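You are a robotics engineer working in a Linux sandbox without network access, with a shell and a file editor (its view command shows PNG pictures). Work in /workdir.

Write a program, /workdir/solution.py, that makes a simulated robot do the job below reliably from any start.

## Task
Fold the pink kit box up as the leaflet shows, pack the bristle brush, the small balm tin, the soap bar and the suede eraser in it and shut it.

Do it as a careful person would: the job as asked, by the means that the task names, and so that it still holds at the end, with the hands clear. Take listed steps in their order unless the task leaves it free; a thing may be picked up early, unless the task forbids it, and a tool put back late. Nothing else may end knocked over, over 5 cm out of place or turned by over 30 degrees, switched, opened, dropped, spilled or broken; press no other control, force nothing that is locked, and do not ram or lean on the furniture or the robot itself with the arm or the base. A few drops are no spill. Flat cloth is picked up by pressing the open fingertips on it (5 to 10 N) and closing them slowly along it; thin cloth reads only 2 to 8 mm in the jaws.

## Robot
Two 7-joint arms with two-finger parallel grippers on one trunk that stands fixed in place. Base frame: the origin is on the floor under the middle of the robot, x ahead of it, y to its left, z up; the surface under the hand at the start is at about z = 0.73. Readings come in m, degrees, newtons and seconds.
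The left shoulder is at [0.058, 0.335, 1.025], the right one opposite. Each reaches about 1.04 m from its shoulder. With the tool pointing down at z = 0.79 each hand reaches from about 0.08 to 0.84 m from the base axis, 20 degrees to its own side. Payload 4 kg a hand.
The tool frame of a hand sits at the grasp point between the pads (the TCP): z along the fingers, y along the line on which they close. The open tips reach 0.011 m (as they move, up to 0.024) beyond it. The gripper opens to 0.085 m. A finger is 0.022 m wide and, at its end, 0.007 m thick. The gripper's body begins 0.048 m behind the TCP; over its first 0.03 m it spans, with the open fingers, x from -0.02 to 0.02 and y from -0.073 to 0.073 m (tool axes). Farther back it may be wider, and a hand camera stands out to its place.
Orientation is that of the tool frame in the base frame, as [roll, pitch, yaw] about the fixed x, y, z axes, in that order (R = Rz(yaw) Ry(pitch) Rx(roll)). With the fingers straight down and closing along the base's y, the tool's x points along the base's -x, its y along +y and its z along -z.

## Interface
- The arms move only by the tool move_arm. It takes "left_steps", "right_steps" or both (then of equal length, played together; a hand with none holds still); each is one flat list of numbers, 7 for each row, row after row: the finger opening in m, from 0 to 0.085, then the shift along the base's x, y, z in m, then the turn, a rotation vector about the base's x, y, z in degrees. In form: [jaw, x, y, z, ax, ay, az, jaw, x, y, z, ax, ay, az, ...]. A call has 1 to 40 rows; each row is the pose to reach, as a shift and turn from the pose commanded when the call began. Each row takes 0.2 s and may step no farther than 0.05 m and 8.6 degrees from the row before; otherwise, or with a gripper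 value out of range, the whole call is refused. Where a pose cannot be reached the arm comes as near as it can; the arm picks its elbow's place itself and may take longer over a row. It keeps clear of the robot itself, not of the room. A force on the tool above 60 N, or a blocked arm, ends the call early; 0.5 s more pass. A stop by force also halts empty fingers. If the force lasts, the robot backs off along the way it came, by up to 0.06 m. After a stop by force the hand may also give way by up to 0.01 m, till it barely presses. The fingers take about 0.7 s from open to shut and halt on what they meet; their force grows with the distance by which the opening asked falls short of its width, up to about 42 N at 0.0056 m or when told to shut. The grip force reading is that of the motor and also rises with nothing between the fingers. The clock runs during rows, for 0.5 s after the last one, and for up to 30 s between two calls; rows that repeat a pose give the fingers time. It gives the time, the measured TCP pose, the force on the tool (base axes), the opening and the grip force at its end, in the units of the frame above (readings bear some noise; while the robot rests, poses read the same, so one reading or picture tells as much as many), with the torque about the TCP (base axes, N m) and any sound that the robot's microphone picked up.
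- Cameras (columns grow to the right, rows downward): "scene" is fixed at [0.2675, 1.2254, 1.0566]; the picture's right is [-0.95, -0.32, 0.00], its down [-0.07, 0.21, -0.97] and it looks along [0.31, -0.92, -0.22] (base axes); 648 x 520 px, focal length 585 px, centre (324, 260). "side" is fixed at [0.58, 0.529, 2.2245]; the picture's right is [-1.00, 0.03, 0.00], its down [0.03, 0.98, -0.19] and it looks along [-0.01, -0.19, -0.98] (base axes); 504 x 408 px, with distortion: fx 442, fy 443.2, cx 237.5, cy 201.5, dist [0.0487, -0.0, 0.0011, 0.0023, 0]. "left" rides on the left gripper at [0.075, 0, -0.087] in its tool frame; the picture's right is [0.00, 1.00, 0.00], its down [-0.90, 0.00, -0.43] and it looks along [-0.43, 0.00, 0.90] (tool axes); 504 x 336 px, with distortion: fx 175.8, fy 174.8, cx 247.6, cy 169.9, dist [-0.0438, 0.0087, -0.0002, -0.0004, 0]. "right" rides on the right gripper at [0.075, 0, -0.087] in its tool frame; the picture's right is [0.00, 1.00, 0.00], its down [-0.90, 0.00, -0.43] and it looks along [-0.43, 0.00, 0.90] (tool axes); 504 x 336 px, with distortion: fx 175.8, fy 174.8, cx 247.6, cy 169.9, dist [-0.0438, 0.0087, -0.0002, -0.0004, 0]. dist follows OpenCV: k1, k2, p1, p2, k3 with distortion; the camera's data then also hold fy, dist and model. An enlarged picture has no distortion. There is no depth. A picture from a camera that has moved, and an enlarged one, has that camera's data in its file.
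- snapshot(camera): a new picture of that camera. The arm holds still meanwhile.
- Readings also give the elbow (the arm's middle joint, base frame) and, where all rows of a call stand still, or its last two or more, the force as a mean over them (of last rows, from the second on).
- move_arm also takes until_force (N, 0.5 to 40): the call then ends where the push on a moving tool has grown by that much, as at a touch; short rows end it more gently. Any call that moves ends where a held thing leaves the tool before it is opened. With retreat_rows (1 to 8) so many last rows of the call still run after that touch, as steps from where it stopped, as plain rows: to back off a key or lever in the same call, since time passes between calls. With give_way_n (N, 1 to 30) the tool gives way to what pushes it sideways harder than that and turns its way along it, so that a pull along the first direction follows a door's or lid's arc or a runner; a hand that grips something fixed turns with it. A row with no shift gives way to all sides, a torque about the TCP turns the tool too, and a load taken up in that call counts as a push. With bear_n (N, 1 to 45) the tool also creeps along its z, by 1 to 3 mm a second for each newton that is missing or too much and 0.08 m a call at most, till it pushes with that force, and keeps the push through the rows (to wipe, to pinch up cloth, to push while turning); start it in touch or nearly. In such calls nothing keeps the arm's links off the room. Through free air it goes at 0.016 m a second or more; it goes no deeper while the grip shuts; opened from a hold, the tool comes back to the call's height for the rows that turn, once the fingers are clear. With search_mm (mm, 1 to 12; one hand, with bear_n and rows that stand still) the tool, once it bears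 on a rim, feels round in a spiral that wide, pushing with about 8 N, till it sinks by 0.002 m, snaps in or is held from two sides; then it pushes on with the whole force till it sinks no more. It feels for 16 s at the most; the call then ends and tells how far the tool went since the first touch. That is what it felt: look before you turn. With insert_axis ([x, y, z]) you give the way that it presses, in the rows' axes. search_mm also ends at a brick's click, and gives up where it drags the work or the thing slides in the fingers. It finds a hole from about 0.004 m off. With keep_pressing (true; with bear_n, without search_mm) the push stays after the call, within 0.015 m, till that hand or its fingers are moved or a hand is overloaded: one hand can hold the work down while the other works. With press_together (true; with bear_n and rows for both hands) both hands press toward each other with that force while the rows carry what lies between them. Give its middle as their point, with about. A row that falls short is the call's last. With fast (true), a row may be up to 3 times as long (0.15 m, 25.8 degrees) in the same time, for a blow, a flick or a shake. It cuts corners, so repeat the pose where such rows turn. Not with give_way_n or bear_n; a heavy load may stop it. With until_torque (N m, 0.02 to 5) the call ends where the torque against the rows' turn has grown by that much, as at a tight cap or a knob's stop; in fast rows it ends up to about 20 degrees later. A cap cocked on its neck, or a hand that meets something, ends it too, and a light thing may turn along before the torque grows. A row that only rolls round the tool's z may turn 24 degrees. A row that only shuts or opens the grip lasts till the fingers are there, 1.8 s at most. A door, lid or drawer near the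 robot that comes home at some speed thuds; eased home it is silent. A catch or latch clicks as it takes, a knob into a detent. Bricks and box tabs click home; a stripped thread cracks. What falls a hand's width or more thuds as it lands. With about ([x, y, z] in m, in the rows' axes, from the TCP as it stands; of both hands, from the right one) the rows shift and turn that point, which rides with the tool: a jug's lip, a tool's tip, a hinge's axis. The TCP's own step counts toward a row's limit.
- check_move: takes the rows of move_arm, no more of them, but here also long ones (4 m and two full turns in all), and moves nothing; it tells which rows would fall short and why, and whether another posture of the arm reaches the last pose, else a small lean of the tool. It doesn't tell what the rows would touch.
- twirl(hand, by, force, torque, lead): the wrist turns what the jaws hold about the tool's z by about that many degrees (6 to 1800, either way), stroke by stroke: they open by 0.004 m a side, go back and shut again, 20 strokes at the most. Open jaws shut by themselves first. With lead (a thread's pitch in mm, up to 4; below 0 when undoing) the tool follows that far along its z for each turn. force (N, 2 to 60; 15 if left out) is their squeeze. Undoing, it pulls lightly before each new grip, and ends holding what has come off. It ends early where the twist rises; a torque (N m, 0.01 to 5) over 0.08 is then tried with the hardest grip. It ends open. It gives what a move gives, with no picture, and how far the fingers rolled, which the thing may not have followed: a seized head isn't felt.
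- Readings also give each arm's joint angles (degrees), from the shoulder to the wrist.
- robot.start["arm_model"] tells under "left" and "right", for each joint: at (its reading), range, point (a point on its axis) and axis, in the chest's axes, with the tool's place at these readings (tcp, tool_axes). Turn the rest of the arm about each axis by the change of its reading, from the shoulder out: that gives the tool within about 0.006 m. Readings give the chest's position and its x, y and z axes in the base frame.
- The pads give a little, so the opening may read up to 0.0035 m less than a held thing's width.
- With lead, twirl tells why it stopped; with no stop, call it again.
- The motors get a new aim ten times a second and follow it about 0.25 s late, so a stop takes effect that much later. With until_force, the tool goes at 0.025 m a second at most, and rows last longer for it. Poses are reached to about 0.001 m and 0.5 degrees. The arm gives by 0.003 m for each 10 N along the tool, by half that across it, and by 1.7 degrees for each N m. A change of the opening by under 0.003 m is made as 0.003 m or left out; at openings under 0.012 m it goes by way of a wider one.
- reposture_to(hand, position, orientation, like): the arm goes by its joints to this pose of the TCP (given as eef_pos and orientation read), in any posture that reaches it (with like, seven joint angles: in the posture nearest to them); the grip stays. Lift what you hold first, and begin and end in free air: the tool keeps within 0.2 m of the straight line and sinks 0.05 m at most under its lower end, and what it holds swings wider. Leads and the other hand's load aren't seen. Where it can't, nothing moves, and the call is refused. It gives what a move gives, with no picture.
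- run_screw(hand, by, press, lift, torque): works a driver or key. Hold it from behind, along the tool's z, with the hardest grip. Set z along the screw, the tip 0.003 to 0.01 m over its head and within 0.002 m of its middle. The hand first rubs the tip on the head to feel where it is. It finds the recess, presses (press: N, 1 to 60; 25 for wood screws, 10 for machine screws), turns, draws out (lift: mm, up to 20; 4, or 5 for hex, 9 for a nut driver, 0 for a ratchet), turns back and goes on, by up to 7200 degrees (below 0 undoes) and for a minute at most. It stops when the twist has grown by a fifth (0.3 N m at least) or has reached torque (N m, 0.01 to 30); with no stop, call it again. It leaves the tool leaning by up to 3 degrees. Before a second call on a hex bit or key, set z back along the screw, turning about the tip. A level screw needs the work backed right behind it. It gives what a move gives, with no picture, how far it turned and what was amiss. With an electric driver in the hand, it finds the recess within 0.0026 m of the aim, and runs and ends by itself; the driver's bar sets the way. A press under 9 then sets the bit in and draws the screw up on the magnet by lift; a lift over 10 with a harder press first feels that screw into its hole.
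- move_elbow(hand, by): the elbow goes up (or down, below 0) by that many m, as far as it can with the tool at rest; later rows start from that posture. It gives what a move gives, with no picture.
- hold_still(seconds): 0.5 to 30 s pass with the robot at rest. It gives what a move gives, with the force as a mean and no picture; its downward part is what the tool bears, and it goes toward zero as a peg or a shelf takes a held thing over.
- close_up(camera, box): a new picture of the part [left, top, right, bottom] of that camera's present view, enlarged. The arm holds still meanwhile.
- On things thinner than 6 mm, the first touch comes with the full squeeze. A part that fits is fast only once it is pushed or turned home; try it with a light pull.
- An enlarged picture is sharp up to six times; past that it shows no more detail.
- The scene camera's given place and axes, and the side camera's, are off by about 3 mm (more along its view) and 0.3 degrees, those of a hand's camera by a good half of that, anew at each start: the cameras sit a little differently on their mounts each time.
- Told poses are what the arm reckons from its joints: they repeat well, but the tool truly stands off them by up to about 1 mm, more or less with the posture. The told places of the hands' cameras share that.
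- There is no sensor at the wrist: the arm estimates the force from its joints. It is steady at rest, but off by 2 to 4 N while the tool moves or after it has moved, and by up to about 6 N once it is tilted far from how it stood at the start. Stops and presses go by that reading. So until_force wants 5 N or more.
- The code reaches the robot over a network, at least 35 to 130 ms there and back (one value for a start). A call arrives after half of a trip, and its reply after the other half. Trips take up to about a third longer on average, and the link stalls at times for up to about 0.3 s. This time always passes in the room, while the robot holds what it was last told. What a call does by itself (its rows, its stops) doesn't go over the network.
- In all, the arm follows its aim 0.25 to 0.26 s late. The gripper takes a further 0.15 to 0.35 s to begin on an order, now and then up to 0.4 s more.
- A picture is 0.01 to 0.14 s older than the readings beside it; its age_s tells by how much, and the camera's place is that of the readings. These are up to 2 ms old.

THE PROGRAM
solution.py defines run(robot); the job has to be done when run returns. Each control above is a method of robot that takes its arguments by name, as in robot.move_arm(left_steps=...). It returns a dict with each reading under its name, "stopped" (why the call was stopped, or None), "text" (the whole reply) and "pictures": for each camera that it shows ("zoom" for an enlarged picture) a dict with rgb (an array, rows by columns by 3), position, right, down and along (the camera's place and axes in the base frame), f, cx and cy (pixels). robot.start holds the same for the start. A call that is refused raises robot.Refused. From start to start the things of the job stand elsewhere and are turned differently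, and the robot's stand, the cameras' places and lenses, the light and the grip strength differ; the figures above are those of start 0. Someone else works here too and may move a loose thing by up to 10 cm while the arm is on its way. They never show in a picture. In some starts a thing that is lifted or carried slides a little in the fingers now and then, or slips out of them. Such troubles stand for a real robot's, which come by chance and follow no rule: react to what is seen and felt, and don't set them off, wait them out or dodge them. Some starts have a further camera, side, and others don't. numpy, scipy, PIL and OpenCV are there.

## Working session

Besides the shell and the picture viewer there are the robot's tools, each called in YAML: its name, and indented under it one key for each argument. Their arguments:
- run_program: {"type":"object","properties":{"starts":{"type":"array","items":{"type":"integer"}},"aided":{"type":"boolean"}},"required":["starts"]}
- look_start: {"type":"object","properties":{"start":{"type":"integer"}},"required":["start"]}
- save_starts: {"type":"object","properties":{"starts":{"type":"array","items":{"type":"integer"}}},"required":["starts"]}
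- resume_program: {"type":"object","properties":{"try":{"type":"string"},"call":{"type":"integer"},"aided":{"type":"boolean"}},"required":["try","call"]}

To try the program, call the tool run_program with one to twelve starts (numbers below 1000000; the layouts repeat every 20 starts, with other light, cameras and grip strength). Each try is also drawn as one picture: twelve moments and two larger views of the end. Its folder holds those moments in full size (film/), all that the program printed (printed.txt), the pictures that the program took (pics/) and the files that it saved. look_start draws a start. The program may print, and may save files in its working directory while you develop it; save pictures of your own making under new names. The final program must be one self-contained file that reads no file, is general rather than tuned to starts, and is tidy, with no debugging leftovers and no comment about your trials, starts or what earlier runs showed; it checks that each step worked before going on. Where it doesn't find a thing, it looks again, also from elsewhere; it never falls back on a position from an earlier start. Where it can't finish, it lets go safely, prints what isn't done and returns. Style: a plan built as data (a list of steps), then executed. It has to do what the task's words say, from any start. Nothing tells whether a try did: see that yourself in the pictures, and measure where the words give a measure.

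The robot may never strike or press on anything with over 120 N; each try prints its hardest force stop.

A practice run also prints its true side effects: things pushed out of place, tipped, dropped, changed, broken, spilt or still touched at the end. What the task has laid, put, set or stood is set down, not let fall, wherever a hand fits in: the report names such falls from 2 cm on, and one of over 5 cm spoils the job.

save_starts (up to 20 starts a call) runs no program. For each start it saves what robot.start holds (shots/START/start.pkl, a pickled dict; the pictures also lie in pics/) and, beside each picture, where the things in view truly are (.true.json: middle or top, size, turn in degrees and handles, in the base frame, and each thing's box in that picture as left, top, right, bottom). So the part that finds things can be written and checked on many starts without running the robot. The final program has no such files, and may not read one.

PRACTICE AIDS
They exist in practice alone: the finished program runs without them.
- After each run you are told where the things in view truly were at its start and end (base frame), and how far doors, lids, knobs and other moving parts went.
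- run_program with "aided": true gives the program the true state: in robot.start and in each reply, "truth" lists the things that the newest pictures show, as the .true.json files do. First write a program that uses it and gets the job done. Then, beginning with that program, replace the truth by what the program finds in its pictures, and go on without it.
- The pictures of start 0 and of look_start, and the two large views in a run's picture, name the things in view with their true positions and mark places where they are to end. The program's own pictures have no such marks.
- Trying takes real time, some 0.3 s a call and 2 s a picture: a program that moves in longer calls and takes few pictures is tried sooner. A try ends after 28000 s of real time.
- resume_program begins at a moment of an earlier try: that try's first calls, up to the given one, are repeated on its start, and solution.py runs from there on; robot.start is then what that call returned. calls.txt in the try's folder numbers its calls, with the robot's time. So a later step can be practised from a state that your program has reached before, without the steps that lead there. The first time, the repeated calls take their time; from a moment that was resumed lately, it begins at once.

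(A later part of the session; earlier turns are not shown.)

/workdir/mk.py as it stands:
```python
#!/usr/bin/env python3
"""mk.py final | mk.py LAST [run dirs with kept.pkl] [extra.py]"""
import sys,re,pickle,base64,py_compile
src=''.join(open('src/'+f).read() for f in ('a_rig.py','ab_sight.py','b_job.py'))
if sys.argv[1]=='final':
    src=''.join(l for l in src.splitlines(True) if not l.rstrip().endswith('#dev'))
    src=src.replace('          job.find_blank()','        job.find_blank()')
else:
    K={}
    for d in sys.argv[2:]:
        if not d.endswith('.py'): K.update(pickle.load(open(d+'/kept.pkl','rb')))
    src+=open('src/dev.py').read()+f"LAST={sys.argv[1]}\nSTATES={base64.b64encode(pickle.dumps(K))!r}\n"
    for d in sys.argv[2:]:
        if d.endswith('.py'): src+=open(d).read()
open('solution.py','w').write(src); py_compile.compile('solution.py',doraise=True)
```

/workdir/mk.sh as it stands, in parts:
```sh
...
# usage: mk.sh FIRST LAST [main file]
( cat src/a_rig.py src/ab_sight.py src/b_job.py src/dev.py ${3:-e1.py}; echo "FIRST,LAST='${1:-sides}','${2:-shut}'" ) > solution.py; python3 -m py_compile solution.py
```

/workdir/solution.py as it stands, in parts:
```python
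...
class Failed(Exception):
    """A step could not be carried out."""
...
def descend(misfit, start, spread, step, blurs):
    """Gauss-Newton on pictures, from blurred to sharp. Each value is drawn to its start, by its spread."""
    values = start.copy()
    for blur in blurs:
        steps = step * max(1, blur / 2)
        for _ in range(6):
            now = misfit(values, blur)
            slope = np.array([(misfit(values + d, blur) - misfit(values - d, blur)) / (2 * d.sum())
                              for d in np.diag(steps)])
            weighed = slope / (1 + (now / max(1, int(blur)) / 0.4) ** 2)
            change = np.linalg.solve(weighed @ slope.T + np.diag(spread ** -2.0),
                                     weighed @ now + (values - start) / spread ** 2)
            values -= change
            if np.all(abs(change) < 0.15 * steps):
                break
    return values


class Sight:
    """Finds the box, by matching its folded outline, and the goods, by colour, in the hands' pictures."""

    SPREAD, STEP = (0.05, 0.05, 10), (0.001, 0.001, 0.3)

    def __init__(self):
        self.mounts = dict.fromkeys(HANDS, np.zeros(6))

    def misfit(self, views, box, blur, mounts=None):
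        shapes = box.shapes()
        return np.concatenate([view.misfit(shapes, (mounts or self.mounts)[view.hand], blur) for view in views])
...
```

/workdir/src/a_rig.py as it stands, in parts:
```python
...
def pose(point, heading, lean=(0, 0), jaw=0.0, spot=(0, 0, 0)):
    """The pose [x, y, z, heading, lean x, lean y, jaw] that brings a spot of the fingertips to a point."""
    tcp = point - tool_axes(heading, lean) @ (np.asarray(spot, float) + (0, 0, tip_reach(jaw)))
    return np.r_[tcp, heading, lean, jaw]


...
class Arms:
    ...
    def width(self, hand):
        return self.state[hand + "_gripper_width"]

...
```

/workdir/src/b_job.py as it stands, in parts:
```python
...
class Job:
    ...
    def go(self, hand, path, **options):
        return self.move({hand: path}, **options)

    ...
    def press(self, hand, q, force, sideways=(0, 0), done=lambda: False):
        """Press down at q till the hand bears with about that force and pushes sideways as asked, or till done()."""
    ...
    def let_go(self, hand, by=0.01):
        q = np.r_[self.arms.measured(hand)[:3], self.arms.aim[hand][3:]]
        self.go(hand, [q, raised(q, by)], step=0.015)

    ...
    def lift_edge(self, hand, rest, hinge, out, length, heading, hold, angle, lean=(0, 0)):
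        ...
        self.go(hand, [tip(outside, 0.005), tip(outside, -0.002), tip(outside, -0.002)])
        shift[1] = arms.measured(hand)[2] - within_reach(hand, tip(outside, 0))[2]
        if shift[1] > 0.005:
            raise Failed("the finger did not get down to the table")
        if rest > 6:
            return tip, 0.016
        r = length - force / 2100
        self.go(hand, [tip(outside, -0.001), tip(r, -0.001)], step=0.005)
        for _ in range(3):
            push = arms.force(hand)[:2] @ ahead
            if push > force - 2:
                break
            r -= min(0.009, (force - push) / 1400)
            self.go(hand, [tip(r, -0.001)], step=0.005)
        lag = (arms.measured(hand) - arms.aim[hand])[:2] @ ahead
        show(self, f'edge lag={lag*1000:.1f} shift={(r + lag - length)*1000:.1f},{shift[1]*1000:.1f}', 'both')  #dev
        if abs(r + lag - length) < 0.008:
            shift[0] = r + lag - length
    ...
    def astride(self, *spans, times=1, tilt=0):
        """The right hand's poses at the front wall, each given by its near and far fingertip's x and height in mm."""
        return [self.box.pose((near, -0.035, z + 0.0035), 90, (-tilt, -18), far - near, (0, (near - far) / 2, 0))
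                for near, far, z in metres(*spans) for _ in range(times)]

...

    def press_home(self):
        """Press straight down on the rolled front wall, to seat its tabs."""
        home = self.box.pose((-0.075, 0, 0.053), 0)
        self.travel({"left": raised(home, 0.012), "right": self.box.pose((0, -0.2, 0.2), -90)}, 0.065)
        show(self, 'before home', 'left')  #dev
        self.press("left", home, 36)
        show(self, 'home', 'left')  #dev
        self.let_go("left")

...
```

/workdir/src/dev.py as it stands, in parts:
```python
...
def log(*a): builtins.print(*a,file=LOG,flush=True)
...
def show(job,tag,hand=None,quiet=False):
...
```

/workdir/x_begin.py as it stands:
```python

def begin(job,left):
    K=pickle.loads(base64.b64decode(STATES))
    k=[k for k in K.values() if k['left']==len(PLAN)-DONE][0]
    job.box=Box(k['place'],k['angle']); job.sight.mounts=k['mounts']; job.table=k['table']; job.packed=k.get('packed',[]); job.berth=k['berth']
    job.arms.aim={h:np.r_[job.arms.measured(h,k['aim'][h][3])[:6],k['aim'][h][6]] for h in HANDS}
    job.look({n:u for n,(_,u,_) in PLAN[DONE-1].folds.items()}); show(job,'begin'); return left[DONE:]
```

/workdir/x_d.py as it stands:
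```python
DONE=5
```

resume_program:
  try: "103_start302"
  call: 110
  aided: true

```text
start 302: the program ran to its end; ended at 297 s after 49 calls; force stops 0; side effects: none; picture: runs/105_start302/film.png
truly, at the start (base frame, m): pink kit box middle [0.504, 0.211, 0.731], turned -94.0 degrees; bristle brush middle [0.555, -0.11, 0.749], turned -90.0 degrees; pink kit box inside top [0.505, 0.211, 0.733], turned -94.0 degrees; small balm tin middle [0.48, -0.045, 0.748], turned -90.0 degrees; soap bar middle [0.475, -0.138, 0.748], turned -86.0 degrees; suede eraser middle [0.402, -0.08, 0.747], turned -95.0 degrees; pink kit box front wall middle [0.403, 0.218, 0.731], turned to -0.0 degrees (shut 90.0, open 0.0); pink kit box back wall middle [0.605, 0.204, 0.731], turned to -0.0 degrees (shut 90.0, open 0.0); pink kit box left side middle [0.512, 0.327, 0.731], turned to 0.0 degrees (shut 90.0, open 0.0); pink kit box right side middle [0.495, 0.095, 0.731], turned to 0.0 degrees (shut 90.0, open 0.0); pink kit box wall top middle [0.375, 0.22, 0.731], turned to -0.0 degrees (shut 90.0, open 0.0); goods board middle [0.48, -0.09, 0.734], turned -90.0 degrees; pink kit box left front ear middle [0.41, 0.334, 0.731], turned to -0.0 degrees (shut 90.0, open 0.0); pink kit box inner wall middle [0.348, 0.222, 0.731], turned to 0.0 degrees (shut 90.0, open 0.0); pink kit box left back ear middle [0.613, 0.319, 0.731], turned to 0.0 degrees (shut 90.0, open 0.0); pink kit box right front ear middle [0.393, 0.103, 0.731], turned to -0.0 degrees (shut 90.0, open 0.0)
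truly, at the end (base frame, m): pink kit box middle [0.427, 0.221, 0.732], turned -94.0 degrees; bristle brush middle [0.555, -0.11, 0.749], turned -90.0 degrees; pink kit box inside top [0.429, 0.221, 0.733], turned -94.0 degrees; small balm tin middle [0.48, -0.045, 0.748], turned -90.0 degrees; soap bar middle [0.475, -0.138, 0.748], turned -86.0 degrees; suede eraser middle [0.402, -0.08, 0.747], turned -95.0 degrees; pink kit box left back ear middle [0.507, 0.29, 0.764], turned to 88.2 degrees (shut 90.0, open 0.0); pink kit box right back ear middle [0.494, 0.142, 0.764], turned to 91.2 degrees (shut 90.0, open 0.0); pink kit box left side middle [0.435, 0.321, 0.755], turned to 69.9 degrees (shut 90.0, open 0.0); pink kit box right side middle [0.42, 0.122, 0.755], turned to 70.6 degrees (shut 90.0, open 0.0); pink kit box left front ear middle [0.358, 0.299, 0.765], turned to 86.2 degrees (shut 90.0, open 0.0); pink kit box right front ear middle [0.347, 0.155, 0.764], turned to 86.3 degrees (shut 90.0, open 0.0); pink kit box inner wall middle [0.334, 0.228, 0.784], turned to 53.0 degrees (shut 90.0, open 0.0); pink kit box back wall middle [0.528, 0.214, 0.732], turned to -0.0 degrees (shut 90.0, open 0.0); pink kit box wall top middle [0.314, 0.23, 0.767], turned to 52.0 degrees (shut 90.0, open 0.0); pink kit box front wall middle [0.332, 0.228, 0.747], turned to 40.3 degrees (shut 90.0, open 0.0)
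truly, parts that move: pink kit box front wall turns from 90 (shut) to 0 (open) degrees: -0 at the start, -0 to 90.5 on the way, 40.3 at the end; pink kit box back wall turns from 90 (shut) to 0 (open) degrees: -0 at the start, -0.1 to 2.1 on the way, -0 at the end; pink kit box left side turns from 90 (shut) to 0 (open) degrees: 0 at the start, 0 to 135.7 on the way, 69.9 at the end; pink kit box right side turns from 90 (shut) to 0 (open) degrees: 0 at the start, 0 to 137.3 on the way, 70.6 at the end; pink kit box wall top turns from 90 (shut) to 0 (open) degrees: -0 at the start, -0.6 to 98.6 on the way, 52 at the end; pink kit box left front ear turns from 90 (shut) to 0 (open) degrees: -0 at the start, -2.1 to 171.8 on the way, 86.2 at the end; pink kit box inner wall turns from 90 (shut) to 0 (open) degrees: 0 at the start, -0.1 to 103 on the way, 53 at the end; pink kit box left back ear turns from 90 (shut) to 0 (open) degrees: 0 at the start, -2.1 to 172 on the way, 88.2 at the end
```

```bash
cd /workdir && cut -c1-210 runs/105_start302/log.txt
```

```text
[3] begin: sL=70 sR=71 in=12 box 505,215,-4
[3] == flat  t=210 [504.7 215.5  -4. ] m0.98 fw=36 in=22/12 sL=71/70 feL=89/89 beL=89/89 sR=71/71 feR=89/89 beR=88/92 err [-0.7  0.4 -0. ] J l71,78,11 r69,131,7
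[6] ears: sL=92 sR=92 fw=34 top=12 in=11 box 505,217,-4 |l z36 e3,-1,7 F1,1,13
[7] off: sL=92 sR=92 fw?=34 top?=12 in?=11 box 505,217,-4 |l z35 e2,-1,6 F0,2,12
[9] below: sL=92 sR=92 fw=84 top=68 in=29 box 506,216,-4 |l z34 e1,-1,5 F0,2,10 |r z51 e4,1,4 F1,0,5
[10] upright: sL=92 sR=92 fw=90 top=70 in=28 box 506,216,-4 |l z34 e1,-1,5 F0,2,9 |r z49 e-1,1,5 F-4,0,6
[11] roll w=17.2: sL=92 sR=92 fw=90 top=99 in=57 box 507,216,-4 |l z34 e1,-1,5 F1,2,9 |r z32 e5,1,11 F2,-2,16
   STOP 12 row 4 (left hand): the held thing left the tool; the commanded pose is now the measured on
[14] squeeze w=16.8: sL=91 sR=91 fw=90 top=98 in=60 box 505,216,-4 |r z32 e4,2,10 F2,-2,13
[17] pressing: sL=91 sR=91 fw=89 top=97 in=62 box 506,216,-4 |l z50 e-0,-0,11 F-4,3,31
[18] pressing: sL=91 sR=91 fw=89 top=97 in=62 box 506,216,-5 |l z50 e3,-2,18 F-3,-0,47
[19] pressing: sL=91 sR=91 fw=89 top=97 in=62 box 506,216,-5 |l z50 e6,-2,19 F1,0,46
[20] drag: sL=91 sR=91 fw=89 top=97 in=62 box 506,216,-5 |l z50 e6,-2,19 F1,0,46 |r z33 e3,2,17 F-0,-5,24
[21] drag: sL=91 sR=91 fw=89 top=97 in=62 box 506,216,-5 |l z50 e6,-1,19 F1,-0,46 |r z20 e4,-0,5 F4,0,7
[25] pressing: sL=89 sR=89 fw=89 top=89 in=73 box 500,216,-5 |l z51 e-1,-0,12 F-5,2,32
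[26] pressing: sL=89 sR=89 fw=89 top=90 in=73 box 500,216,-5 |l z51 e3,-1,19 F-3,2,49
[27] pressing: sL=89 sR=89 fw=89 top=90 in=73 box 500,216,-5 |l z50 e5,-2,18 F2,1,47
[28] drag: sL=89 sR=89 fw=89 top=90 in=73 box 500,216,-5 |l z50 e5,-2,18 F2,1,47 |r z21 e-1,0,5 F0,-5,4
[29] drag: sL=89 sR=89 fw=89 top=90 in=72 box 500,216,-5 |l z50 e5,-2,18 F2,1,47 |r z15 e-1,-0,-0 F1,-0,0
[33] pressing: sL=88 sR=88 fw=90 top=75 in=95 box 501,216,-4 tilt 1 |l z53 e-1,-2,14 F-6,1,37
[34] pressing: sL=88 sR=88 fw=89 top=75 in=94 box 501,216,-5 |l z52 e3,-2,19 F-2,0,50
[35] drag: sL=88 sR=88 fw=89 top=76 in=94 box 501,216,-5 |l z52 e3,-2,19 F-2,1,48 |r z16 e-1,-1,1 F1,-4,-1
[36] drag: sL=88 sR=88 fw=89 top=76 in=94 box 501,216,-5 |l z52 e2,-2,19 F-2,0,49 |r z16 e-1,1,1 F0,0,-0
[43] == lock_front  t=281 [499.9 215.7  -4.3] m0.98 fw=89/89 top=90/71 in=89/103 sL=88/88 sR=88/88 err [-0.9  0.1 -0. ] J l30,82,22 r30,130,54
[49] == draw_near  t=297 [425.3 222.2  -4.4] m0.91  err [-1.9  1.2 -0. ] J l20,78,35 r60,138,9
```

```bash
cd /workdir && grep -l "top=[5-9][0-9] in=[2-4][0-9] " runs/*/log.txt | head; echo; for f in runs/0[6-9]*/log.txt; do a=$(grep -c 'squeeze w' $f); b=$(grep -c ' drag:' $f); if [ "$b" != 0 ] || [ "$a" -gt 1 ]; then echo "$f squeezes=$a drags=$b"; fi; done; ls runs/0[6-9]*/log.txt | wc -l; grep -h "lift the front\|roll the front" runs/*/printed.txt | sort | uniq -c; grep -l "lift the front\|roll the front" runs/*/printed.txt
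```

```text
runs/041_start14/log.txt
runs/041_start6/log.txt
runs/042_start9/log.txt
runs/043_start14/log.txt
runs/044_start14/log.txt
runs/045_start14/log.txt
runs/046_start0/log.txt
runs/046_start11/log.txt
runs/046_start6/log.txt
runs/046_start7/log.txt

runs/060_start76/log.txt squeezes=1 drags=2
runs/061_start109/log.txt squeezes=2 drags=3
runs/070_start123/log.txt squeezes=2 drags=0
runs/070_start128/log.txt squeezes=1 drags=4
runs/074_start129/log.txt squeezes=1 drags=4
runs/074_start139/log.txt squeezes=1 drags=1
runs/076_start136/log.txt squeezes=2 drags=0
runs/084_start154/log.txt squeezes=2 drags=2
runs/093_start14/log.txt squeezes=1 drags=2
100
      1 Stopped: out of reach. Not done: raise the right side; raise the left side; fold the right ears in; fold the left ears in; lift the front wall; roll the front wall over the ears and lock it; draw the tray near; tuck the back ears in; lift the lid's far edge; raise the back wall; fold the lid's right wing; fold the lid's left wing; fold the lid's flap; pack the bristle brush; pack the small balm tin; pack the soap bar; pack the suede eraser; lower the lid with its wings inside; shut the lid with its flap tucked in; press the front wall home.
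      1 Stopped: out of reach. Not done: raise the right side; raise the left side; fold the right ears in; fold the left ears in; lift the front wall; roll the front wall over the ears and lock it; draw the tray within reach; crease the lid's right wing; crease the lid's left wing; crease the lid's flap; raise the back wall; pack the brush, the tin, the soap and the eraser; lower the lid with its wings inside; shut the lid with its flap tucked in; press the front wall home.
      1 Stopped: out of reach. Not done: roll the front wall over the ears and lock it; draw the tray within reach; crease the lid's right wing; crease the lid's left wing; crease the lid's flap; raise the back wall; pack the brush, the tin, the soap and the eraser; lower the lid with its wings inside; shut the lid with its flap tucked in.
      1 Stopped: stopped in row 21 (right hand): the arm was blocked; the commanded pose is now the measured one. Not done: roll the front wall over the ears and lock it; draw the tray within reach; fold the lid's right wing; fold the lid's left wing; fold the lid's flap; raise the back wall; pack the brush, the tin, the soap and the eraser; lower the lid with its wings inside; shut the lid with its flap tucked in.
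      3 Stopped: the box can't be made out. Not done: roll the front wall over the ears and lock it; draw the tray within reach; fold the lid's right wing; fold the lid's left wing; fold the lid's flap; raise the back wall; pack the brush, the tin, the soap and the eraser; lower the lid with its wings inside; shut the lid with its flap tucked in.
      1 Stopped: the front wall stands at 12 degrees, the wall top stands at 9 degrees, the left side stands at 72 degrees, the right side stands at 70 degrees. Not done: roll the front wall over the ears and lock it; draw the tray within reach; fold the lid's right wing; fold the lid's left wing; fold the lid's flap; raise the back wall; pack the brush, the tin, the soap and the eraser; lower the lid with its wings inside; shut the lid with its flap tucked in.
      1 Stopped: the front wall stands at 34 degrees, the wall top stands at 11 degrees, the inner wall stands at 16 degrees, the left side stands at 72 degrees, the right side stands at 71 degrees. Not done: roll the front wall over the ears and lock it; draw the tray near; tuck the back ears in; lift the lid's far edge; raise the back wall; fold the lid's right wing; fold the lid's left wing; fold the lid's flap; pack the bristle brush; pack the small balm tin; pack the soap bar; pack the suede eraser; lower the lid with its wings inside; shut the lid with its flap tucked in; press the front wall home.
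      1 Stopped: the front wall stands at 36 degrees, the wall top stands at 6 degrees, the inner wall stands at 17 degrees, the left side stands at 71 degrees, the right side stands at 71 degrees. Not done: roll the front wall over the ears and lock it; draw the tray near; tuck the back ears in; lift the lid's far edge; raise the back wall; fold the lid's right wing; fold the lid's left wing; fold the lid's flap; pack the bristle brush; pack the small balm tin; pack the soap bar; pack the suede eraser; lower the lid with its wings inside; shut the lid with its flap tucked in; press the front wall home.
      1 Stopped: the front wall stands at 45 degrees, the wall top stands at -4 degrees, the inner wall stands at 27 degrees, the left side stands at 72 degrees, the right side stands at 71 degrees. Not done: roll the front wall over the ears and lock it; draw the tray within reach; fold the lid's right wing; fold the lid's left wing; fold the lid's flap; raise the back wall; pack the brush, the tin, the soap and the eraser; lower the lid with its wings inside; shut the lid with its flap tucked in.
      1 Stopped: the front wall stands at 49 degrees, the wall top stands at 56 degrees, the inner wall stands at 52 degrees, the left side stands at 76 degrees, the right side stands at 76 degrees. Not done: roll the front wall over the ears and lock it; draw the tray within reach; fold the lid's right wing; fold the lid's left wing; fold the lid's flap; raise the back wall; pack the brush, the tin, the soap and the eraser; lower the lid with its wings inside; shut the lid with its flap tucked in.
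      1 lift the front wall: the front wall stands at 1 degrees
      1 lift the front wall: the front wall stands at 2 degrees
      8 roll the front wall over the ears and lock it: out of reach
      1 roll the front wall over the ears and lock it: stopped in row 1 (left hand): the force on the tool passed its limit at 95 N (the readings are from after the stop); the commanded pose is now the measured one
      1 roll the front wall over the ears and lock it: stopped in row 2 (left hand): the force on the tool passed its limit at 69 N (the readings are from after the stop); the commanded pose is now the measured one
      1 roll the front wall over the ears and lock it: stopped in row 3 (left hand): the force on the tool passed its limit at 61 N (the readings are from after the stop); the commanded pose is now the measured one
     21 roll the front wall over the ears and lock it: the front wall did not fold flat round the ears
      1 roll the front wall over the ears and lock it: the front wall stands at 12 degrees, the wall top stands at 10 degrees, the left side stands at 69 degrees, the right side stands at 70 degrees
      1 roll the front wall over the ears and lock it: the front wall stands at 12 degrees, the wall top stands at 9 degrees, the left side stands at 72 degrees, the right side stands at 70 degrees
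      1 roll the front wall over the ears and lock it: the front wall stands at 13 degrees, the wall top stands at 38 degrees, the inner wall stands at 34 degrees, the left side stands at 72 degrees, the right side stands at 70 degrees
      1 roll the front wall over the ears and lock it: the front wall stands at 15 degrees, the wall top stands at 0 degrees, the left side stands at 72 degrees, the right side stands at 62 degrees
      1 roll the front wall over the ears and lock it: the front wall stands at 20 degrees, the wall top stands at 35 degrees, the inner wall stands at 37 degrees, the left side stands at 71 degrees, the right side stands at 57 degrees
      1 roll the front wall over the ears and lock it: the front wall stands at 34 degrees, the wall top stands at 11 degrees, the inner wall stands at 16 degrees, the left side stands at 72 degrees, the right side stands at 71 degrees
      1 roll the front wall over the ears and lock it: the front wall stands at 35 degrees, the wall top stands at 3 degrees, the inner wall stands at 23 degrees, the left side stands at 71 degrees, the right side stands at 71 degrees
      1 roll the front wall over the ears and lock it: the front wall stands at 35 degrees, the wall top stands at 6 degrees, the inner wall stands at 19 degrees, the left side stands at 71 degrees, the right side stands at 71 degrees
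      1 roll the front wall over the ears and lock it: the front wall stands at 35 degrees, the wall top stands at 9 degrees, the inner wall stands at 16 degrees, the left side stands at 72 degrees, the right side stands at 71 degrees
      1 roll the front wall over the ears and lock it: the front wall stands at 36 degrees, the wall top stands at 4 degrees, the inner wall stands at 19 degrees, the left side stands at 71 degrees, the right side stands at 71 degrees
      1 roll the front wall over the ears and lock it: the front wall stands at 36 degrees, the wall top stands at 6 degrees, the inner wall stands at 17 degrees, the left side stands at 71 degrees, the right side stands at 71 degrees
      1 roll the front wall over the ears and lock it: the front wall stands at 37 degrees, the wall top stands at 3 degrees, the inner wall stands at 21 degrees, the left side stands at 71 degrees, the right side stands at 71 degrees
      1 roll the front wall over the ears and lock it: the front wall stands at 38 degrees, the wall top stands at -2 degrees, the inner wall stands at 25 degrees, the left side stands at 72 degrees, the right side stands at 72 degrees
      1 roll the front wall over the ears and lock it: the front wall stands at 43 degrees, the wall top stands at 52 degrees, the inner wall stands at 44 degrees, the left side stands at 72 degrees, the right side stands at 72 degrees
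      1 roll the front wall over the ears and lock it: the front wall stands at 44 degrees, the wall top stands at 43 degrees, the inner wall stands at 54 degrees, the left side stands at 72 degrees, the right side stands at 70 degrees
      1 roll the front wall over the ears and lock it: the front wall stands at 45 degrees, the wall top stands at -4 degrees, the inner wall stands at 27 degrees, the left side stands at 72 degrees, the right side stands at 71 degrees
      1 roll the front wall over the ears and lock it: the front wall stands at 45 degrees, the wall top stands at 42 degrees, the inner wall stands at 54 degrees, the left side stands at 71 degrees, the right side stands at 71 degrees
      1 roll the front wall over the ears and lock it: the front wall stands at 49 degrees, the inner wall stands at 34 degrees, the left side stands at 72 degrees, the right side stands at 71 degrees
      1 roll the front wall over the ears and lock it: the front wall stands at 49 degrees, the wall top stands at 21 degrees, the inner wall stands at 38 degrees, the left side stands at 72 degrees, the right side stands at 71 degrees
      1 roll the front wall over the ears and lock it: the front wall stands at 49 degrees, the wall top stands at 36 degrees, the inner wall stands at 64 degrees, the left side stands at 72 degrees, the right side stands at 71 degrees
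      1 roll the front wall over the ears and lock it: the front wall stands at 49 degrees, the wall top stands at 53 degrees, the inner wall stands at 41 degrees, the left side stands at 71 degrees, the right side stands at 71 degrees
      1 roll the front wall over the ears and lock it: the front wall stands at 49 degrees, the wall top stands at 55 degrees, the inner wall stands at 41 degrees, the left side stands at 72 degrees, the right side stands at 72 degrees
      1 roll the front wall over the ears and lock it: the front wall stands at 49 degrees, the wall top stands at 56 degrees, the inner wall stands at 52 degrees, the left side stands at 76 degrees, the right side stands at 76 degrees
      1 roll the front wall over the ears and lock it: the front wall stands at 50 degrees, the wall top stands at 37 degrees, the inner wall stands at 35 degrees, the left side stands at 72 degrees, the right side stands at 71 degrees
      1 roll the front wall over the ears and lock it: the front wall stands at 50 degrees, the wall top stands at 52 degrees, the inner wall stands at 44 degrees, the left side stands at 72 degrees, the right side stands at 71 degrees
      1 roll the front wall over the ears and lock it: the front wall stands at 50 degrees, the wall top stands at 53 degrees, the inner wall stands at 41 degrees, the left side stands at 72 degrees, the right side stands at 71 degrees
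      1 roll the front wall over the ears and lock it: the front wall stands at 51 degrees, the wall top stands at 39 degrees, the left side stands at 76 degrees, the right side stands at 77 degrees
      1 roll the front wall over the ears and lock it: the front wall stands at 52 degrees, the wall top stands at 47 degrees, the inner wall stands at 46 degrees, the left side stands at 72 degrees, the right side stands at 71 degrees
      1 roll the front wall over the ears and lock it: the front wall stands at 53 degrees, the wall top stands at 44 degrees, the inner wall stands at 51 degrees, the left side stands at 72 degrees, the right side stands at 71 degrees
      1 roll the front wall over the ears and lock it: the front wall stands at 54 degrees, the wall top stands at 42 degrees, the inner wall stands at 53 degrees, the left side stands at 72 degrees, the right side stands at 71 degrees
runs/052_start41/printed.txt
runs/055_start65/printed.txt
runs/055_start68/printed.txt
runs/055_start76/printed.txt
runs/055_start77/printed.txt
runs/055_start79/printed.txt
runs/056_start76/printed.txt
runs/059_start76/printed.txt
runs/061_start109/printed.txt
runs/061_start110/printed.txt
runs/061_start117/printed.txt
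runs/070_start123/printed.txt
runs/070_start128/printed.txt
runs/074_start132/printed.txt
runs/076_start136/printed.txt
runs/084_start154/printed.txt
runs/089_start229/printed.txt
runs/090_start229/printed.txt
runs/094_start234/printed.txt
runs/094_start235/printed.txt
runs/103_start302/printed.txt
```

```bash
cd /workdir && for r in 070_start128 074_start129 084_start154 093_start14; do echo "#### $r"; sed -n '/== fold_ears left/,/== draw_near/p' runs/$r/log.txt | sed 's/sL=[0-9]* sR=[0-9]* //; s/ box [0-9,-]*//' | grep -v 'STOP\|ears:\|off:' | cut -c1-125 | awk '/pressing/{if(p)next;p=1} !/pressing/{p=0} {print}'; done
```

```text
#### 070_start128
[81] == fold_ears left t=143 [504.2 112.8   2.8] m0.98 sL=72/70 feL=89/88 beL=87/88 err [-0.4  0.  -0.1]
[90] edge lag=19.9 shift=-1.9,1.3: |l z2 e15,-2,25 F8,2,39 |r z1 e-20,-1,1 F-29,-5,10
[92] flip: |r z30 e-0,-0,1 F-1,0,1
[93] front: top=7 in=12 |r z48 e1,-0,-0 F-1,1,1
[94] front: top=7 in=12 |r z80 e0,0,-0 F-1,0,1
[95] front: top=7 in=12 |r z101 e0,-0,0 F-0,-0,1
[99] == lift_front  t=173 [504.7 113.    2.9] m0.98 fw=1/0 in=17/12 err [-0.6 -0.   0.1]
   PRINT lift the front wall: the front wall stands at 1 degrees
[107] edge lag=17.7 shift=-3.9,1.2: top=6 in=12 |l z2 e14,-4,25 F8,2,36 |r z0 e-18,-1,1 F-27,-3,9
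[109] flip: top=9 in=14 |r z30 e0,-0,0 F-2,1,0
[110] front: fw=20 top=22 in=29 |r z48 e-1,-1,-1 F-3,-2,0
[111] front: fw=85 top=17 in=23 |r z80 e-0,-0,0 F-2,-1,1
[112] front: fw=40 top=10 in=14 |r z101 e0,-0,0 F0,1,0
[116] == lift_front  t=202 [504.4 112.6   2.9] m0.98 fw=39/40 in=24/14 err [-0.2 -0.4  0. ]
[122] below: fw=86 top=70 in=34 |l z35 e2,-2,6 F1,1,10 |r z49 e4,0,3 F-0,0,4
[123] upright: fw=90 top=71 in=36 |l z35 e2,-2,6 F1,1,10 |r z47 e0,-0,3 F-4,-1,6
[124] roll w=18.4: fw=89 top=97 in=62 |l z35 e2,-2,6 F1,2,9 |r z29 e5,1,7 F2,-1,12
[127] squeeze w=17.6: fw=89 top=94 in=66 |r z29 e4,1,7 F2,-0,11
[130] pressing: fw=89 top=87 in=76 |l z51 e-0,-1,12 F-6,2,27
[133] drag: fw=89 top=87 in=77 |l z50 e6,-3,19 F1,-2,42 |r z29 e3,2,14 F-1,-4,22
[134] drag: fw=89 top=87 in=77 |l z50 e6,-3,19 F1,-2,42 |r z21 e3,1,5 F3,-0,8
[138] pressing: fw=90 top=71 in=102 |l z52 e-1,-0,13 F-8,3,29
[140] drag: fw=90 top=71 in=102 |l z52 e3,-1,20 F-4,1,42 |r z21 e-1,-0,6 F-1,-5,12
[141] drag: fw=89 top=72 in=100 |l z52 e3,-1,20 F-4,2,45 |r z16 e-2,0,0 F-0,0,1
   NOTE 145 heard: click, click
[145] pressing: fw=90 top=86 in=95 |l z50 e-1,-0,11 F-8,4,27
[148] before home: fw=89 top=89 in=90 |l z64 e-0,0,-1 F1,0,-0
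[150] home: fw=90 top=90 in=90 |l z51 e5,-2,16 F-2,2,33
[154] == lock_front  t=273 [503.5 110.7   3. ] m0.98 fw=89/89 top=90/90 in=90/90 sL=90/89 sR=89/89 err [-0.3 -0.1 -0.1]
[160] == draw_near  t=288 [439.3 107.1   3. ] m0.98  err [-0.5 -0.7 -0.1]
#### 074_start129
[81] == fold_ears left t=151 [564.2 266.8  -1.8] m0.98 sL=71/70 feL=90/89 beL=87/89 err [-1.1 -0.3 -0.3] J l30,82,18 r44,127,
[90] edge lag=22.5 shift=-2.9,0.6: |l z2 e15,-1,26 F7,-2,36 |r z-0 e-22,3,1 F-26,-6,8
[92] flip: in=22 |r z28 e0,-0,-0 F-2,-1,-1
[93] front: fw=19 top=10 in=42 |r z47 e-1,-0,-1 F-3,-2,-2
[94] front: fw=82 top=8 in=38 |r z80 e-0,-0,0 F-4,-1,3
[95] front: fw=38 in=22 |r z99 e0,-0,-0 F0,-1,0
[99] == lift_front  t=184 [564.4 267.4  -2.2] m0.98 fw=38/38 in=23/22 err [-1.5 -0.3 -0.2] J l57,71,18 r40,127,16
[105] below: fw=88 top=13 in=90 |l z34 e1,0,5 F1,-1,7 |r z50 e3,1,4 F0,1,6
[106] upright: fw=90 top=12 in=97 |l z34 e1,0,5 F1,-1,7 |r z48 e0,1,4 F-4,-2,6
[107] roll w=17.9: fw=91 top=13 in=140 |l z34 e1,0,5 F1,-1,7 |r z31 e5,1,9 F1,-1,10
[110] squeeze w=16.1: fw=91 top=20 in=138 tilt 1 |r z31 e2,1,8 F2,-2,8
[113] pressing: fw=90 top=66 in=114 |l z53 e2,-0,14 F-2,-3,29
[117] drag: fw=90 top=70 in=107 |l z52 e8,0,21 F-0,-1,45 |r z20 e-1,0,4 F-2,-3,7
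[118] drag: fw=90 top=70 in=107 |l z52 e8,0,21 F-1,-1,46 |r z15 e-0,-0,-0 F-1,-1,1
[122] pressing: fw=90 top=61 in=118 tilt 1 |l z54 e3,-2,15 F-6,-2,35
[124] drag: fw=90 top=70 in=111 |l z52 e6,-2,17 F-1,-2,39 |r z16 e0,-1,0 F-2,-6,3
   NOTE 125 heard: click, click
[125] drag: fw=90 top=86 in=94 |l z51 e7,-2,16 F1,-2,35 |r z14 e0,-0,-2 F-1,0,2
[128] before home: fw=89 top=85 in=94 |l z63 e0,-1,-2 F-1,-1,-3
[130] home: fw=90 top=86 in=94 |l z51 e5,-2,14 F-3,1,30
   RESYNC left [ 0.1 -0.5 -2.6]
[134] == lock_front  t=259 [563.9 267.4  -2.7] m0.98 fw=89/89 top=90/85 in=89/94 sL=90/89 sR=90/89 err [-1.1 -0.4 -0.3] J l36
[140] == draw_near  t=274 [439.2 272.4  -2.8] m0.98  err [-0.8 -0.2 -0.3] J l17,62,19 r70,124,30
#### 084_start154
[77] == fold_ears left t=147 [459.  118.3   5. ] m0.98 sL=72/71 feL=89/89 beL=94/92 err [0.4 0.4 0.3] J l19,99,31 r23,114,20
[84] edge lag=18.4 shift=-1.0,1.5: |l z2 e15,-1,21 F8,1,35 |r z1 e-18,-1,1 F-27,-3,9
[86] flip: in=17 |r z30 e-0,0,-0 F0,0,1
[87] front: fw=16 top=13 in=41 |r z48 e-3,-1,-1 F-4,-1,-1
[88] front: fw=80 top=10 in=36 |r z82 e-1,0,2 F-3,-1,2
[89] front: fw=37 in=20 |r z100 e0,-0,-1 F-1,0,-0
[93] == lift_front  t=176 [458.6 118.6   5. ] m0.99 fw=36/37 in=23/20 err [-0.1  0.4  0.2] J l40,79,34 r15,116,24
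[99] below: fw=82 top=18 in=76 |l z36 e2,-1,7 F0,-1,11 |r z50 e2,2,3 F1,3,6
[100] upright: fw=90 top=15 in=88 |l z36 e2,-1,7 F1,-1,10 |r z48 e-2,1,3 F-5,-2,6
[101] roll w=31.9: fw=91 top=17 in=138 |l z36 e2,-1,7 F1,-1,11 |r z35 e7,2,13 F5,-3,22
[103] squeeze w=31.9: fw=91 top=19 in=137 tilt 1 |r z35 e8,2,12 F6,-2,21
   PRINT roll the front wall over the ears and lock it: the front wall did not fold flat round the ears
[108] == lock_front  t=219 [459.7 116.9   5.7] m0.98 fw=44/52 top=43/8 in=54/81 sL=72/71 sR=70/70 err [-0.3 -0.1  0.2] J l42,
   PRINT roll the front wall over the ears and lock it: the front wall stands at 44 degrees, the wall top stands at 43 degree
[114] below: fw=88 top=8 in=85 bw=2 tilt 2 |l z37 e4,-1,8 F1,2,13 |r z53 e-0,-1,0 F1,-0,1
[115] upright: fw=90 top=10 in=104 |l z37 e3,-1,8 F-1,2,12 |r z46 e-1,-1,1 F-3,-0,2
[116] roll w=18.0: fw=91 top=23 in=136 |l z37 e3,-1,8 F-1,2,12 |r z25 e4,0,3 F4,2,7
[118] squeeze w=14.9: fw=91 top=33 in=132 |r z25 e1,-1,2 F-0,0,6
[121] pressing: fw=90 top=66 in=112 |l z52 e2,1,13 F-3,4,35
[124] drag: fw=90 top=72 in=107 |l z52 e7,-2,18 F2,-1,45 |r z18 e-1,-0,3 F-3,-0,6
[125] drag: fw=90 top=72 in=107 |l z52 e7,-2,18 F2,-1,45 |r z16 e-0,-1,1 F0,1,0
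   NOTE 129 heard: click, click
[130] pressing: fw=90 top=82 in=98 |l z51 e5,-0,12 F0,0,30
[133] before home: fw=90 top=82 in=97 |l z64 e0,-0,-1 F2,1,-1
[136] home: fw=90 top=86 in=94 |l z51 e4,-3,15 F0,1,34
[140] == lock_front  t=294 [459.6 116.9   5.5] m0.98 fw=88/89 top=90/85 in=90/94 sL=90/89 sR=89/89 err [ 0.  -0.1  0.2] J l15
[149] == draw_near  t=311 [380.2 109.3   5.7] m0.98  err [0.2 0.1 0. ] J l21,80,28 r56,123,6
#### 093_start14
[78] == fold_ears left t=141 [458.2 117.2   4.8] m0.98 sL=71/70 feL=89/89 beL=89/89 err [-0.7  0.4 -0.1] J l16,124,16 r23,113
[85] edge lag=19.1 shift=-1.7,0.6: |l z2 e13,-3,21 F9,-0,37 |r z0 e-19,-1,1 F-27,-2,10
[87] flip: in=14 |r z29 e0,0,0 F-0,-0,-0
[88] front: fw=14 top=15 in=38 |r z48 e-3,-1,1 F-6,-0,1
[89] front: fw=73 top=14 in=44 |r z82 e-0,1,3 F-4,0,4
[90] front: fw=33 top=2 in=21 |r z100 e-0,-0,0 F-0,1,0
[94] == lift_front  t=169 [459.9 118.2   5.1] m0.98 fw=34/33 in=22/21 err [-0.8  0.2 -0.2] J l35,93,14 r15,114,19
[100] below: fw=87 top=15 in=95 |l z34 e2,0,5 F1,0,10 |r z50 e2,0,3 F0,0,6
[101] upright: fw=90 top=13 in=100 |l z34 e2,0,5 F1,1,10 |r z47 e2,1,3 F-2,1,4
[102] roll w=18.5: fw=91 top=20 in=137 |l z34 e1,-0,5 F1,0,10 |r z26 e5,1,4 F5,1,7
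[105] squeeze w=14.8: fw=91 top=32 in=133 |r z25 e1,1,3 F1,0,6
[108] pressing: fw=90 top=67 in=111 |l z52 e1,1,13 F-3,2,35
[110] drag: fw=90 top=70 in=108 |l z52 e3,-0,18 F-2,2,46 |r z17 e-1,-0,1 F-3,1,5
[111] drag: fw=90 top=70 in=108 |l z52 e3,-0,18 F-2,2,46 |r z16 e-1,-0,1 F-0,0,0
   NOTE 115 heard: click, click
[115] pressing: fw=90 top=81 in=100 |l z51 e1,-0,12 F-4,3,33
[118] before home: fw=90 top=83 in=96 |l z65 e-0,1,-0 F1,1,-2
[121] home: fw=90 top=86 in=95 |l z51 e4,-3,16 F0,1,33
[125] == lock_front  t=234 [458.7 116.1   4.8] m0.98 fw=89/89 top=90/85 in=90/94 sL=89/89 sR=89/89 err [-0.9  0.3  0. ] J l14
[134] == draw_near  t=250 [377.5 108.8   4.9] m0.98  err [-0.7  0.2 -0.1] J l20,90,19 r56,119,10
```

```bash
cd /workdir && cp src/b_job.py v/b_job_103.py && python3 - <<'EOF'
p='src/b_job.py'; s=open(p).read()
old=s[s.index("        for _ in range(3):\n            work((-78, -69, 20), times=3)"):s.index("    def press_home(self):")]
new='''        for height in (20, 11, 11, 20, 11, 20):
            if height != 20 or arms.aim["right"][6] > 0.01:
                self.let_go("left", 0.008)
                work((-81, -63, height), (-75, -72, height), times=4)
                show(self, f'squeeze w={arms.width("right")*1000:.1f}', 'right')  #dev
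            work((-78, -69, height), times=3)
            self.press("left", on_top(0.056), 47, done=locked)
            for span in ((-78, -69, height - 7), (-81, -63, height - 7)):
                if not locked():
                    self.go("right", self.astride(span, times=3), step=0.004)
                    show(self, 'drag', 'both')  #dev
            if locked():
                break
        self.go("right", self.astride((-86, -61, 22), (-105, -30, 30), times=3) + self.astride((-105, -30, 90))
                + [box.pose((-0.075, -0.16, 0.12), 90, (0, -18))])
        self.let_go("left")
        if locked():
            self.press_home()

'''
open(p,'w').write(s.replace(old,new))
EOF
./mk.py 7 runs/104_start302 x_begin.py x_d.py
cat > lk.sh <<'EOF'
#!/bin/bash
sed -n '/below:/,/== draw_near/p' runs/$1/log.txt | sed 's/sL=[0-9]* sR=[0-9]* //' | grep -v 'STOP\|ears:\|off:' | cut -c1-135 | awk '/pressing/{if(p)next;p=1} !/pressing/{p=0} {print}'
EOF
chmod +x lk.sh
```

```text
(no output)
```

resume_program:
  try: "103_start302"
  call: 110
  aided: true

```text
start 302: the program ran to its end; ended at 310 s after 56 calls; force stops 0; side effects: none; picture: runs/106_start302/film.png
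truly, at the start (base frame, m): pink kit box middle [0.504, 0.211, 0.731], turned -94.0 degrees; bristle brush middle [0.555, -0.11, 0.749], turned -90.0 degrees; pink kit box inside top [0.505, 0.211, 0.733], turned -94.0 degrees; small balm tin middle [0.48, -0.045, 0.748], turned -90.0 degrees; soap bar middle [0.475, -0.138, 0.748], turned -86.0 degrees; suede eraser middle [0.402, -0.08, 0.747], turned -95.0 degrees; pink kit box front wall middle [0.403, 0.218, 0.731], turned to -0.0 degrees (shut 90.0, open 0.0); pink kit box back wall middle [0.605, 0.204, 0.731], turned to -0.0 degrees (shut 90.0, open 0.0); pink kit box left side middle [0.512, 0.327, 0.731], turned to 0.0 degrees (shut 90.0, open 0.0); pink kit box right side middle [0.495, 0.095, 0.731], turned to 0.0 degrees (shut 90.0, open 0.0); pink kit box wall top middle [0.375, 0.22, 0.731], turned to -0.0 degrees (shut 90.0, open 0.0); goods board middle [0.48, -0.09, 0.734], turned -90.0 degrees; pink kit box left front ear middle [0.41, 0.334, 0.731], turned to -0.0 degrees (shut 90.0, open 0.0); pink kit box inner wall middle [0.348, 0.222, 0.731], turned to 0.0 degrees (shut 90.0, open 0.0); pink kit box left back ear middle [0.613, 0.319, 0.731], turned to 0.0 degrees (shut 90.0, open 0.0); pink kit box right front ear middle [0.393, 0.103, 0.731], turned to -0.0 degrees (shut 90.0, open 0.0)
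truly, at the end (base frame, m): pink kit box middle [0.425, 0.221, 0.732], turned -94.0 degrees; bristle brush middle [0.555, -0.11, 0.749], turned -90.0 degrees; pink kit box inside top [0.426, 0.221, 0.733], turned -94.0 degrees; small balm tin middle [0.48, -0.045, 0.748], turned -90.0 degrees; soap bar middle [0.475, -0.138, 0.748], turned -86.0 degrees; suede eraser middle [0.402, -0.08, 0.747], turned -95.0 degrees; pink kit box left back ear middle [0.504, 0.28, 0.756], turned to 88.2 degrees (shut 90.0, open 0.0); pink kit box right back ear middle [0.492, 0.151, 0.756], turned to 91.0 degrees (shut 90.0, open 0.0); pink kit box left side middle [0.432, 0.313, 0.756], turned to 89.3 degrees (shut 90.0, open 0.0); pink kit box right side middle [0.418, 0.13, 0.756], turned to 89.3 degrees (shut 90.0, open 0.0); pink kit box wall top middle [0.351, 0.227, 0.781], turned to 88.7 degrees (shut 90.0, open 0.0); pink kit box right front ear middle [0.347, 0.164, 0.756], turned to 89.6 degrees (shut 90.0, open 0.0); pink kit box left front ear middle [0.356, 0.289, 0.756], turned to 89.6 degrees (shut 90.0, open 0.0); pink kit box back wall middle [0.526, 0.213, 0.732], turned to -0.0 degrees (shut 90.0, open 0.0); pink kit box inner wall middle [0.355, 0.226, 0.757], turned to 90.4 degrees (shut 90.0, open 0.0); pink kit box front wall middle [0.348, 0.227, 0.756], turned to 89.4 degrees (shut 90.0, open 0.0)
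truly, parts that move: pink kit box front wall turns from 90 (shut) to 0 (open) degrees: -0 at the start, -0 to 90.6 on the way, 89.4 at the end; pink kit box back wall turns from 90 (shut) to 0 (open) degrees: -0 at the start, -0.3 to -0 on the way, -0 at the end; pink kit box left side turns from 90 (shut) to 0 (open) degrees: 0 at the start, 0 to 92 on the way, 89.3 at the end; pink kit box right side turns from 90 (shut) to 0 (open) degrees: 0 at the start, 0 to 92 on the way, 89.3 at the end; pink kit box wall top turns from 90 (shut) to 0 (open) degrees: -0 at the start, -0 to 98 on the way, 88.7 at the end; pink kit box left front ear turns from 90 (shut) to 0 (open) degrees: -0 at the start, -0 to 91 on the way, 89.6 at the end; pink kit box inner wall turns from 90 (shut) to 0 (open) degrees: 0 at the start, 0 to 108.1 on the way, 90.4 at the end; pink kit box left back ear turns from 90 (shut) to 0 (open) degrees: 0 at the start, 0 to 89.6 on the way, 88.2 at the end
```

```bash
cd /workdir && ./lk.sh 106_start302
```

```text
[9] below: fw=86 top=74 in=28 box 508,216,-3 |l z34 e2,-0,5 F-0,2,11 |r z50 e3,0,4 F1,-1,5
[10] upright: fw=89 top=75 in=26 box 508,216,-3 |l z34 e2,-1,5 F-0,1,11 |r z49 e2,-0,5 F-1,0,5
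[11] roll w=19.2: fw=90 top=98 in=59 box 508,216,-3 |l z34 e2,-1,5 F-0,1,11 |r z28 e7,-0,7 F6,-2,8
[14] squeeze w=18.0: fw=89 top=97 in=62 box 504,215,-4 |r z28 e3,1,6 F3,-1,6
[17] pressing: fw=89 top=94 in=66 box 504,216,-5 |l z50 e-0,0,11 F-4,3,32
[20] drag: fw=89 top=94 in=66 box 504,216,-5 |l z50 e6,-1,19 F1,1,46 |r z28 e3,1,13 F0,-4,18
[21] drag: fw=89 top=96 in=63 box 504,215,-5 |l z50 e6,-1,19 F1,0,46 |r z18 e3,-1,2 F6,0,3
[23] squeeze w=21.3: fw=89 top=91 in=70 box 501,216,-5 |r z18 e1,1,4 F2,-2,6
[25] pressing: fw=89 top=87 in=76 box 502,217,-5 |l z51 e-1,0,12 F-4,4,31
[28] drag: fw=89 top=88 in=76 box 502,217,-5 |l z51 e5,-1,17 F2,0,46 |r z18 e1,1,11 F-1,-4,16
[29] drag: fw=89 top=88 in=76 box 502,217,-5 |l z51 e5,-1,17 F2,0,46 |r z15 e-0,2,8 F-1,-3,13
[31] squeeze w=16.0: fw=90 top=74 in=96 box 501,215,-5 |r z14 e-1,0,1 F2,-0,4
[33] pressing: fw=90 top=72 in=99 box 501,215,-5 |l z52 e-0,0,13 F-5,4,35
[36] drag: fw=89 top=74 in=97 box 501,215,-5 |l z52 e5,-0,19 F0,3,47 |r z14 e-1,0,8 F-0,-5,14
[37] drag: fw=89 top=74 in=97 box 501,215,-5 |l z52 e5,-0,19 F-0,3,47 |r z6 e-1,-0,-0 F1,-1,-1
[39] squeeze w=10.4: fw=90 top=70 in=108 box 503,216,-4 |r z23 e-1,-0,0 F0,1,0
   NOTE 41 heard: click, click
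[41] pressing: fw=90 top=88 in=92 box 503,215,-4 |l z51 e-1,1,12 F-5,6,32
[44] before home: fw=89 top=90 in=90 box 503,215,-4 |l z65 e0,0,0 F2,1,1
[46] home: fw=90 top=90 in=89 box 503,215,-4 |l z52 e4,-2,16 F-1,1,36
[50] == lock_front  t=296 [502.5 215.6  -4.4] m0.98 fw=89/89 top=90/90 in=90/89 sL=90/89 sR=89/89 err [-0.7  0.6 -0. ] J l30,76,22 r29,
[56] == draw_near  t=310 [424.1 221.2  -4.3] m0.98  err [-0.7  0.2  0.1] J l18,73,22 r61,136,11
```

```bash
cd /workdir && cp v/b_job_103.py src/b_job.py && python3 - <<'EOF'
p='src/b_job.py'; s=open(p).read()
old=s[s.index("        for _ in range(3):\n            work((-78, -69, 20), times=3)"):s.index("    def press_home(self):")]
new='''        for _ in range(6):
            work((-78, -69, 20), times=3)
            self.press("left", on_top(0.056), 47, done=locked)
            for span in ((-78, -69, 13), (-81, -63, 13)):
                if not locked():
                    self.go("right", self.astride(span, times=3), step=0.004)
                    show(self, 'drag', 'both')  #dev
            if locked():
                break
            self.let_go("left", 0.008)
            work((-75, -72, 20), (-83, -60, 20), (-75, -72, 20), times=4)
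            show(self, f'squeeze w={arms.width("right")*1000:.1f}', 'right')  #dev
        else:  # a wall that only sticks comes open at a light pull
            self.let_go("left", 0.06)
            work((-90, -60, 25), (-130, -92, 35), times=3)
            show(self, 'pulled', 'right')  #dev
            raise Failed("its tabs did not click home")
        self.go("right", self.astride((-86, -61, 22), (-105, -30, 30), times=3) + self.astride((-105, -30, 90))
                + [box.pose((-0.075, -0.16, 0.12), 90, (0, -18))])
        self.let_go("left")
        self.press_home()

'''
open(p,'w').write(s.replace(old,new))
EOF
for f in runs/0[6-9]*/log.txt; do awk -v f=$f '/squeeze w/{h=0} /before home/{h=1} /== lock_front/{ if(!h && $0 ~ /fw=8[0-9]|fw=9[0-9]/) print f, $0}' $f; done | cut -c1-170
./mk.py 7 runs/104_start302 x_begin.py x_d.py; sed -i 's/        for _ in range(6):\n            work/XX/' solution.py; python3 - <<'EOF'
s=open('/workdir/solution.py').read()
s=s.replace("        for _ in range(6):\n            work((-78","        for _ in range(6 if self.attempt else 2):\n            work((-78")
s=s.replace("            self.press(\"left\", on_top(0.056), 47, done=locked)","            if self.attempt: self.press(\"left\", on_top(0.056), 47, done=locked)")
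open('/workdir/solution.py','w').write(s)
EOF
```

```text
runs/060_start76/log.txt [38] == lock_front  t=293 [431.9 154.5  -1.1] m0.98 fw=89/89 top=89/90 in=89/89 sL=90/89 sR=89/89 err [-0.1 -0.1  0.1]
runs/061_start100/log.txt [120] == lock_front  t=225 [506.7 219.6  -0.5] m0.98 fw=89/90 top=90/78 in=89/101 sL=90/89 sR=89/89 err [-0.3 -0.2  0.2]
runs/061_start101/log.txt [117] == lock_front  t=228 [439.4 154.6  -0.2] m0.98 fw=88/89 top=92/87 in=89/92 sL=90/89 sR=89/89 err [0.8 1.  0.1]
runs/061_start102/log.txt [122] == lock_front  t=233 [508.7 214.3  -2. ] m0.98 fw=89/89 top=91/92 in=88/87 sL=91/90 sR=91/90 err [-0.7 -0.7  0.2]
runs/061_start104/log.txt [118] == lock_front  t=222 [463.  170.6   0.6] m0.97 fw=89/89 top=90/92 in=89/87 sL=90/90 sR=90/90 err [-0.6 -0.8  0.3]
runs/061_start105/log.txt [118] == lock_front  t=225 [469.1 113.3   1.4] m0.98 fw=88/89 top=89/85 in=90/94 sL=90/89 sR=89/89 err [ 0.3 -0.1  0.2]
runs/061_start108/log.txt [120] == lock_front  t=230 [509.5 118.6   3.1] m0.98 fw=89/89 top=92/93 in=88/86 sL=90/90 sR=89/90 err [-0.9  0.6 -0.1]
runs/061_start109/log.txt [195] == lock_front  t=378 [571.7 269.   -0.9] m0.98 fw=89/89 top=90/88 in=89/91 sL=90/89 sR=90/89 err [-0.5 -1.2  0.4]
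runs/061_start110/log.txt [118] == lock_front  t=241 [460.1 170.2  -1.1] m0.98 fw=87/89 top=89/89 in=90/90 sL=90/89 sR=89/89 err [-0.5  2.2 -0.2]
runs/061_start116/log.txt [115] == lock_front  t=228 [442.2 155.9  -0.1] m0.98 fw=89/89 top=90/88 in=89/91 sL=90/89 sR=90/89 err [-0.4 -0.3  0.1]
runs/061_start117/log.txt [115] == lock_front  t=219 [433.7 156.9   2.4] m0.98 fw=88/89 top=89/94 in=90/86 sL=90/90 sR=90/90 err [ 0.7 -0.3  0.1]
runs/064_start100/log.txt [119] == lock_front  t=226 [509.5 223.7  -0. ] m0.98 fw=88/89 top=90/85 in=90/94 sL=90/89 sR=89/89 err [0.1 0.1 0.3]
runs/064_start102/log.txt [117] == lock_front  t=221 [509.5 213.8  -3.4] m0.98 fw=89/90 top=90/80 in=89/99 sL=89/89 sR=89/89 err [-0.7 -1.2  0.4]
runs/064_start107/log.txt [120] == lock_front  t=234 [584.1 171.7  -0.1] m0.97 fw=88/90 top=88/82 in=89/97 sL=90/89 sR=89/89 err [0.7 0.1 0.2]
runs/064_start109/log.txt [120] == lock_front  t=228 [576.  268.1  -0.8] m0.98 fw=89/89 top=90/85 in=90/94 sL=90/89 sR=90/89 err [-0.6 -0.9  0.4]
runs/064_start110/log.txt [117] == lock_front  t=236 [476.7 173.2  -1.8] m0.97 fw=88/90 top=91/82 in=90/97 sL=90/89 sR=89/89 err [-0.7  2.  -0.2]
runs/064_start117/log.txt [114] == lock_front  t=208 [449.5 160.2   0.9] m0.98 fw=88/90 top=88/82 in=90/97 sL=90/89 sR=89/89 err [ 0.7 -0.2  0.3]
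```

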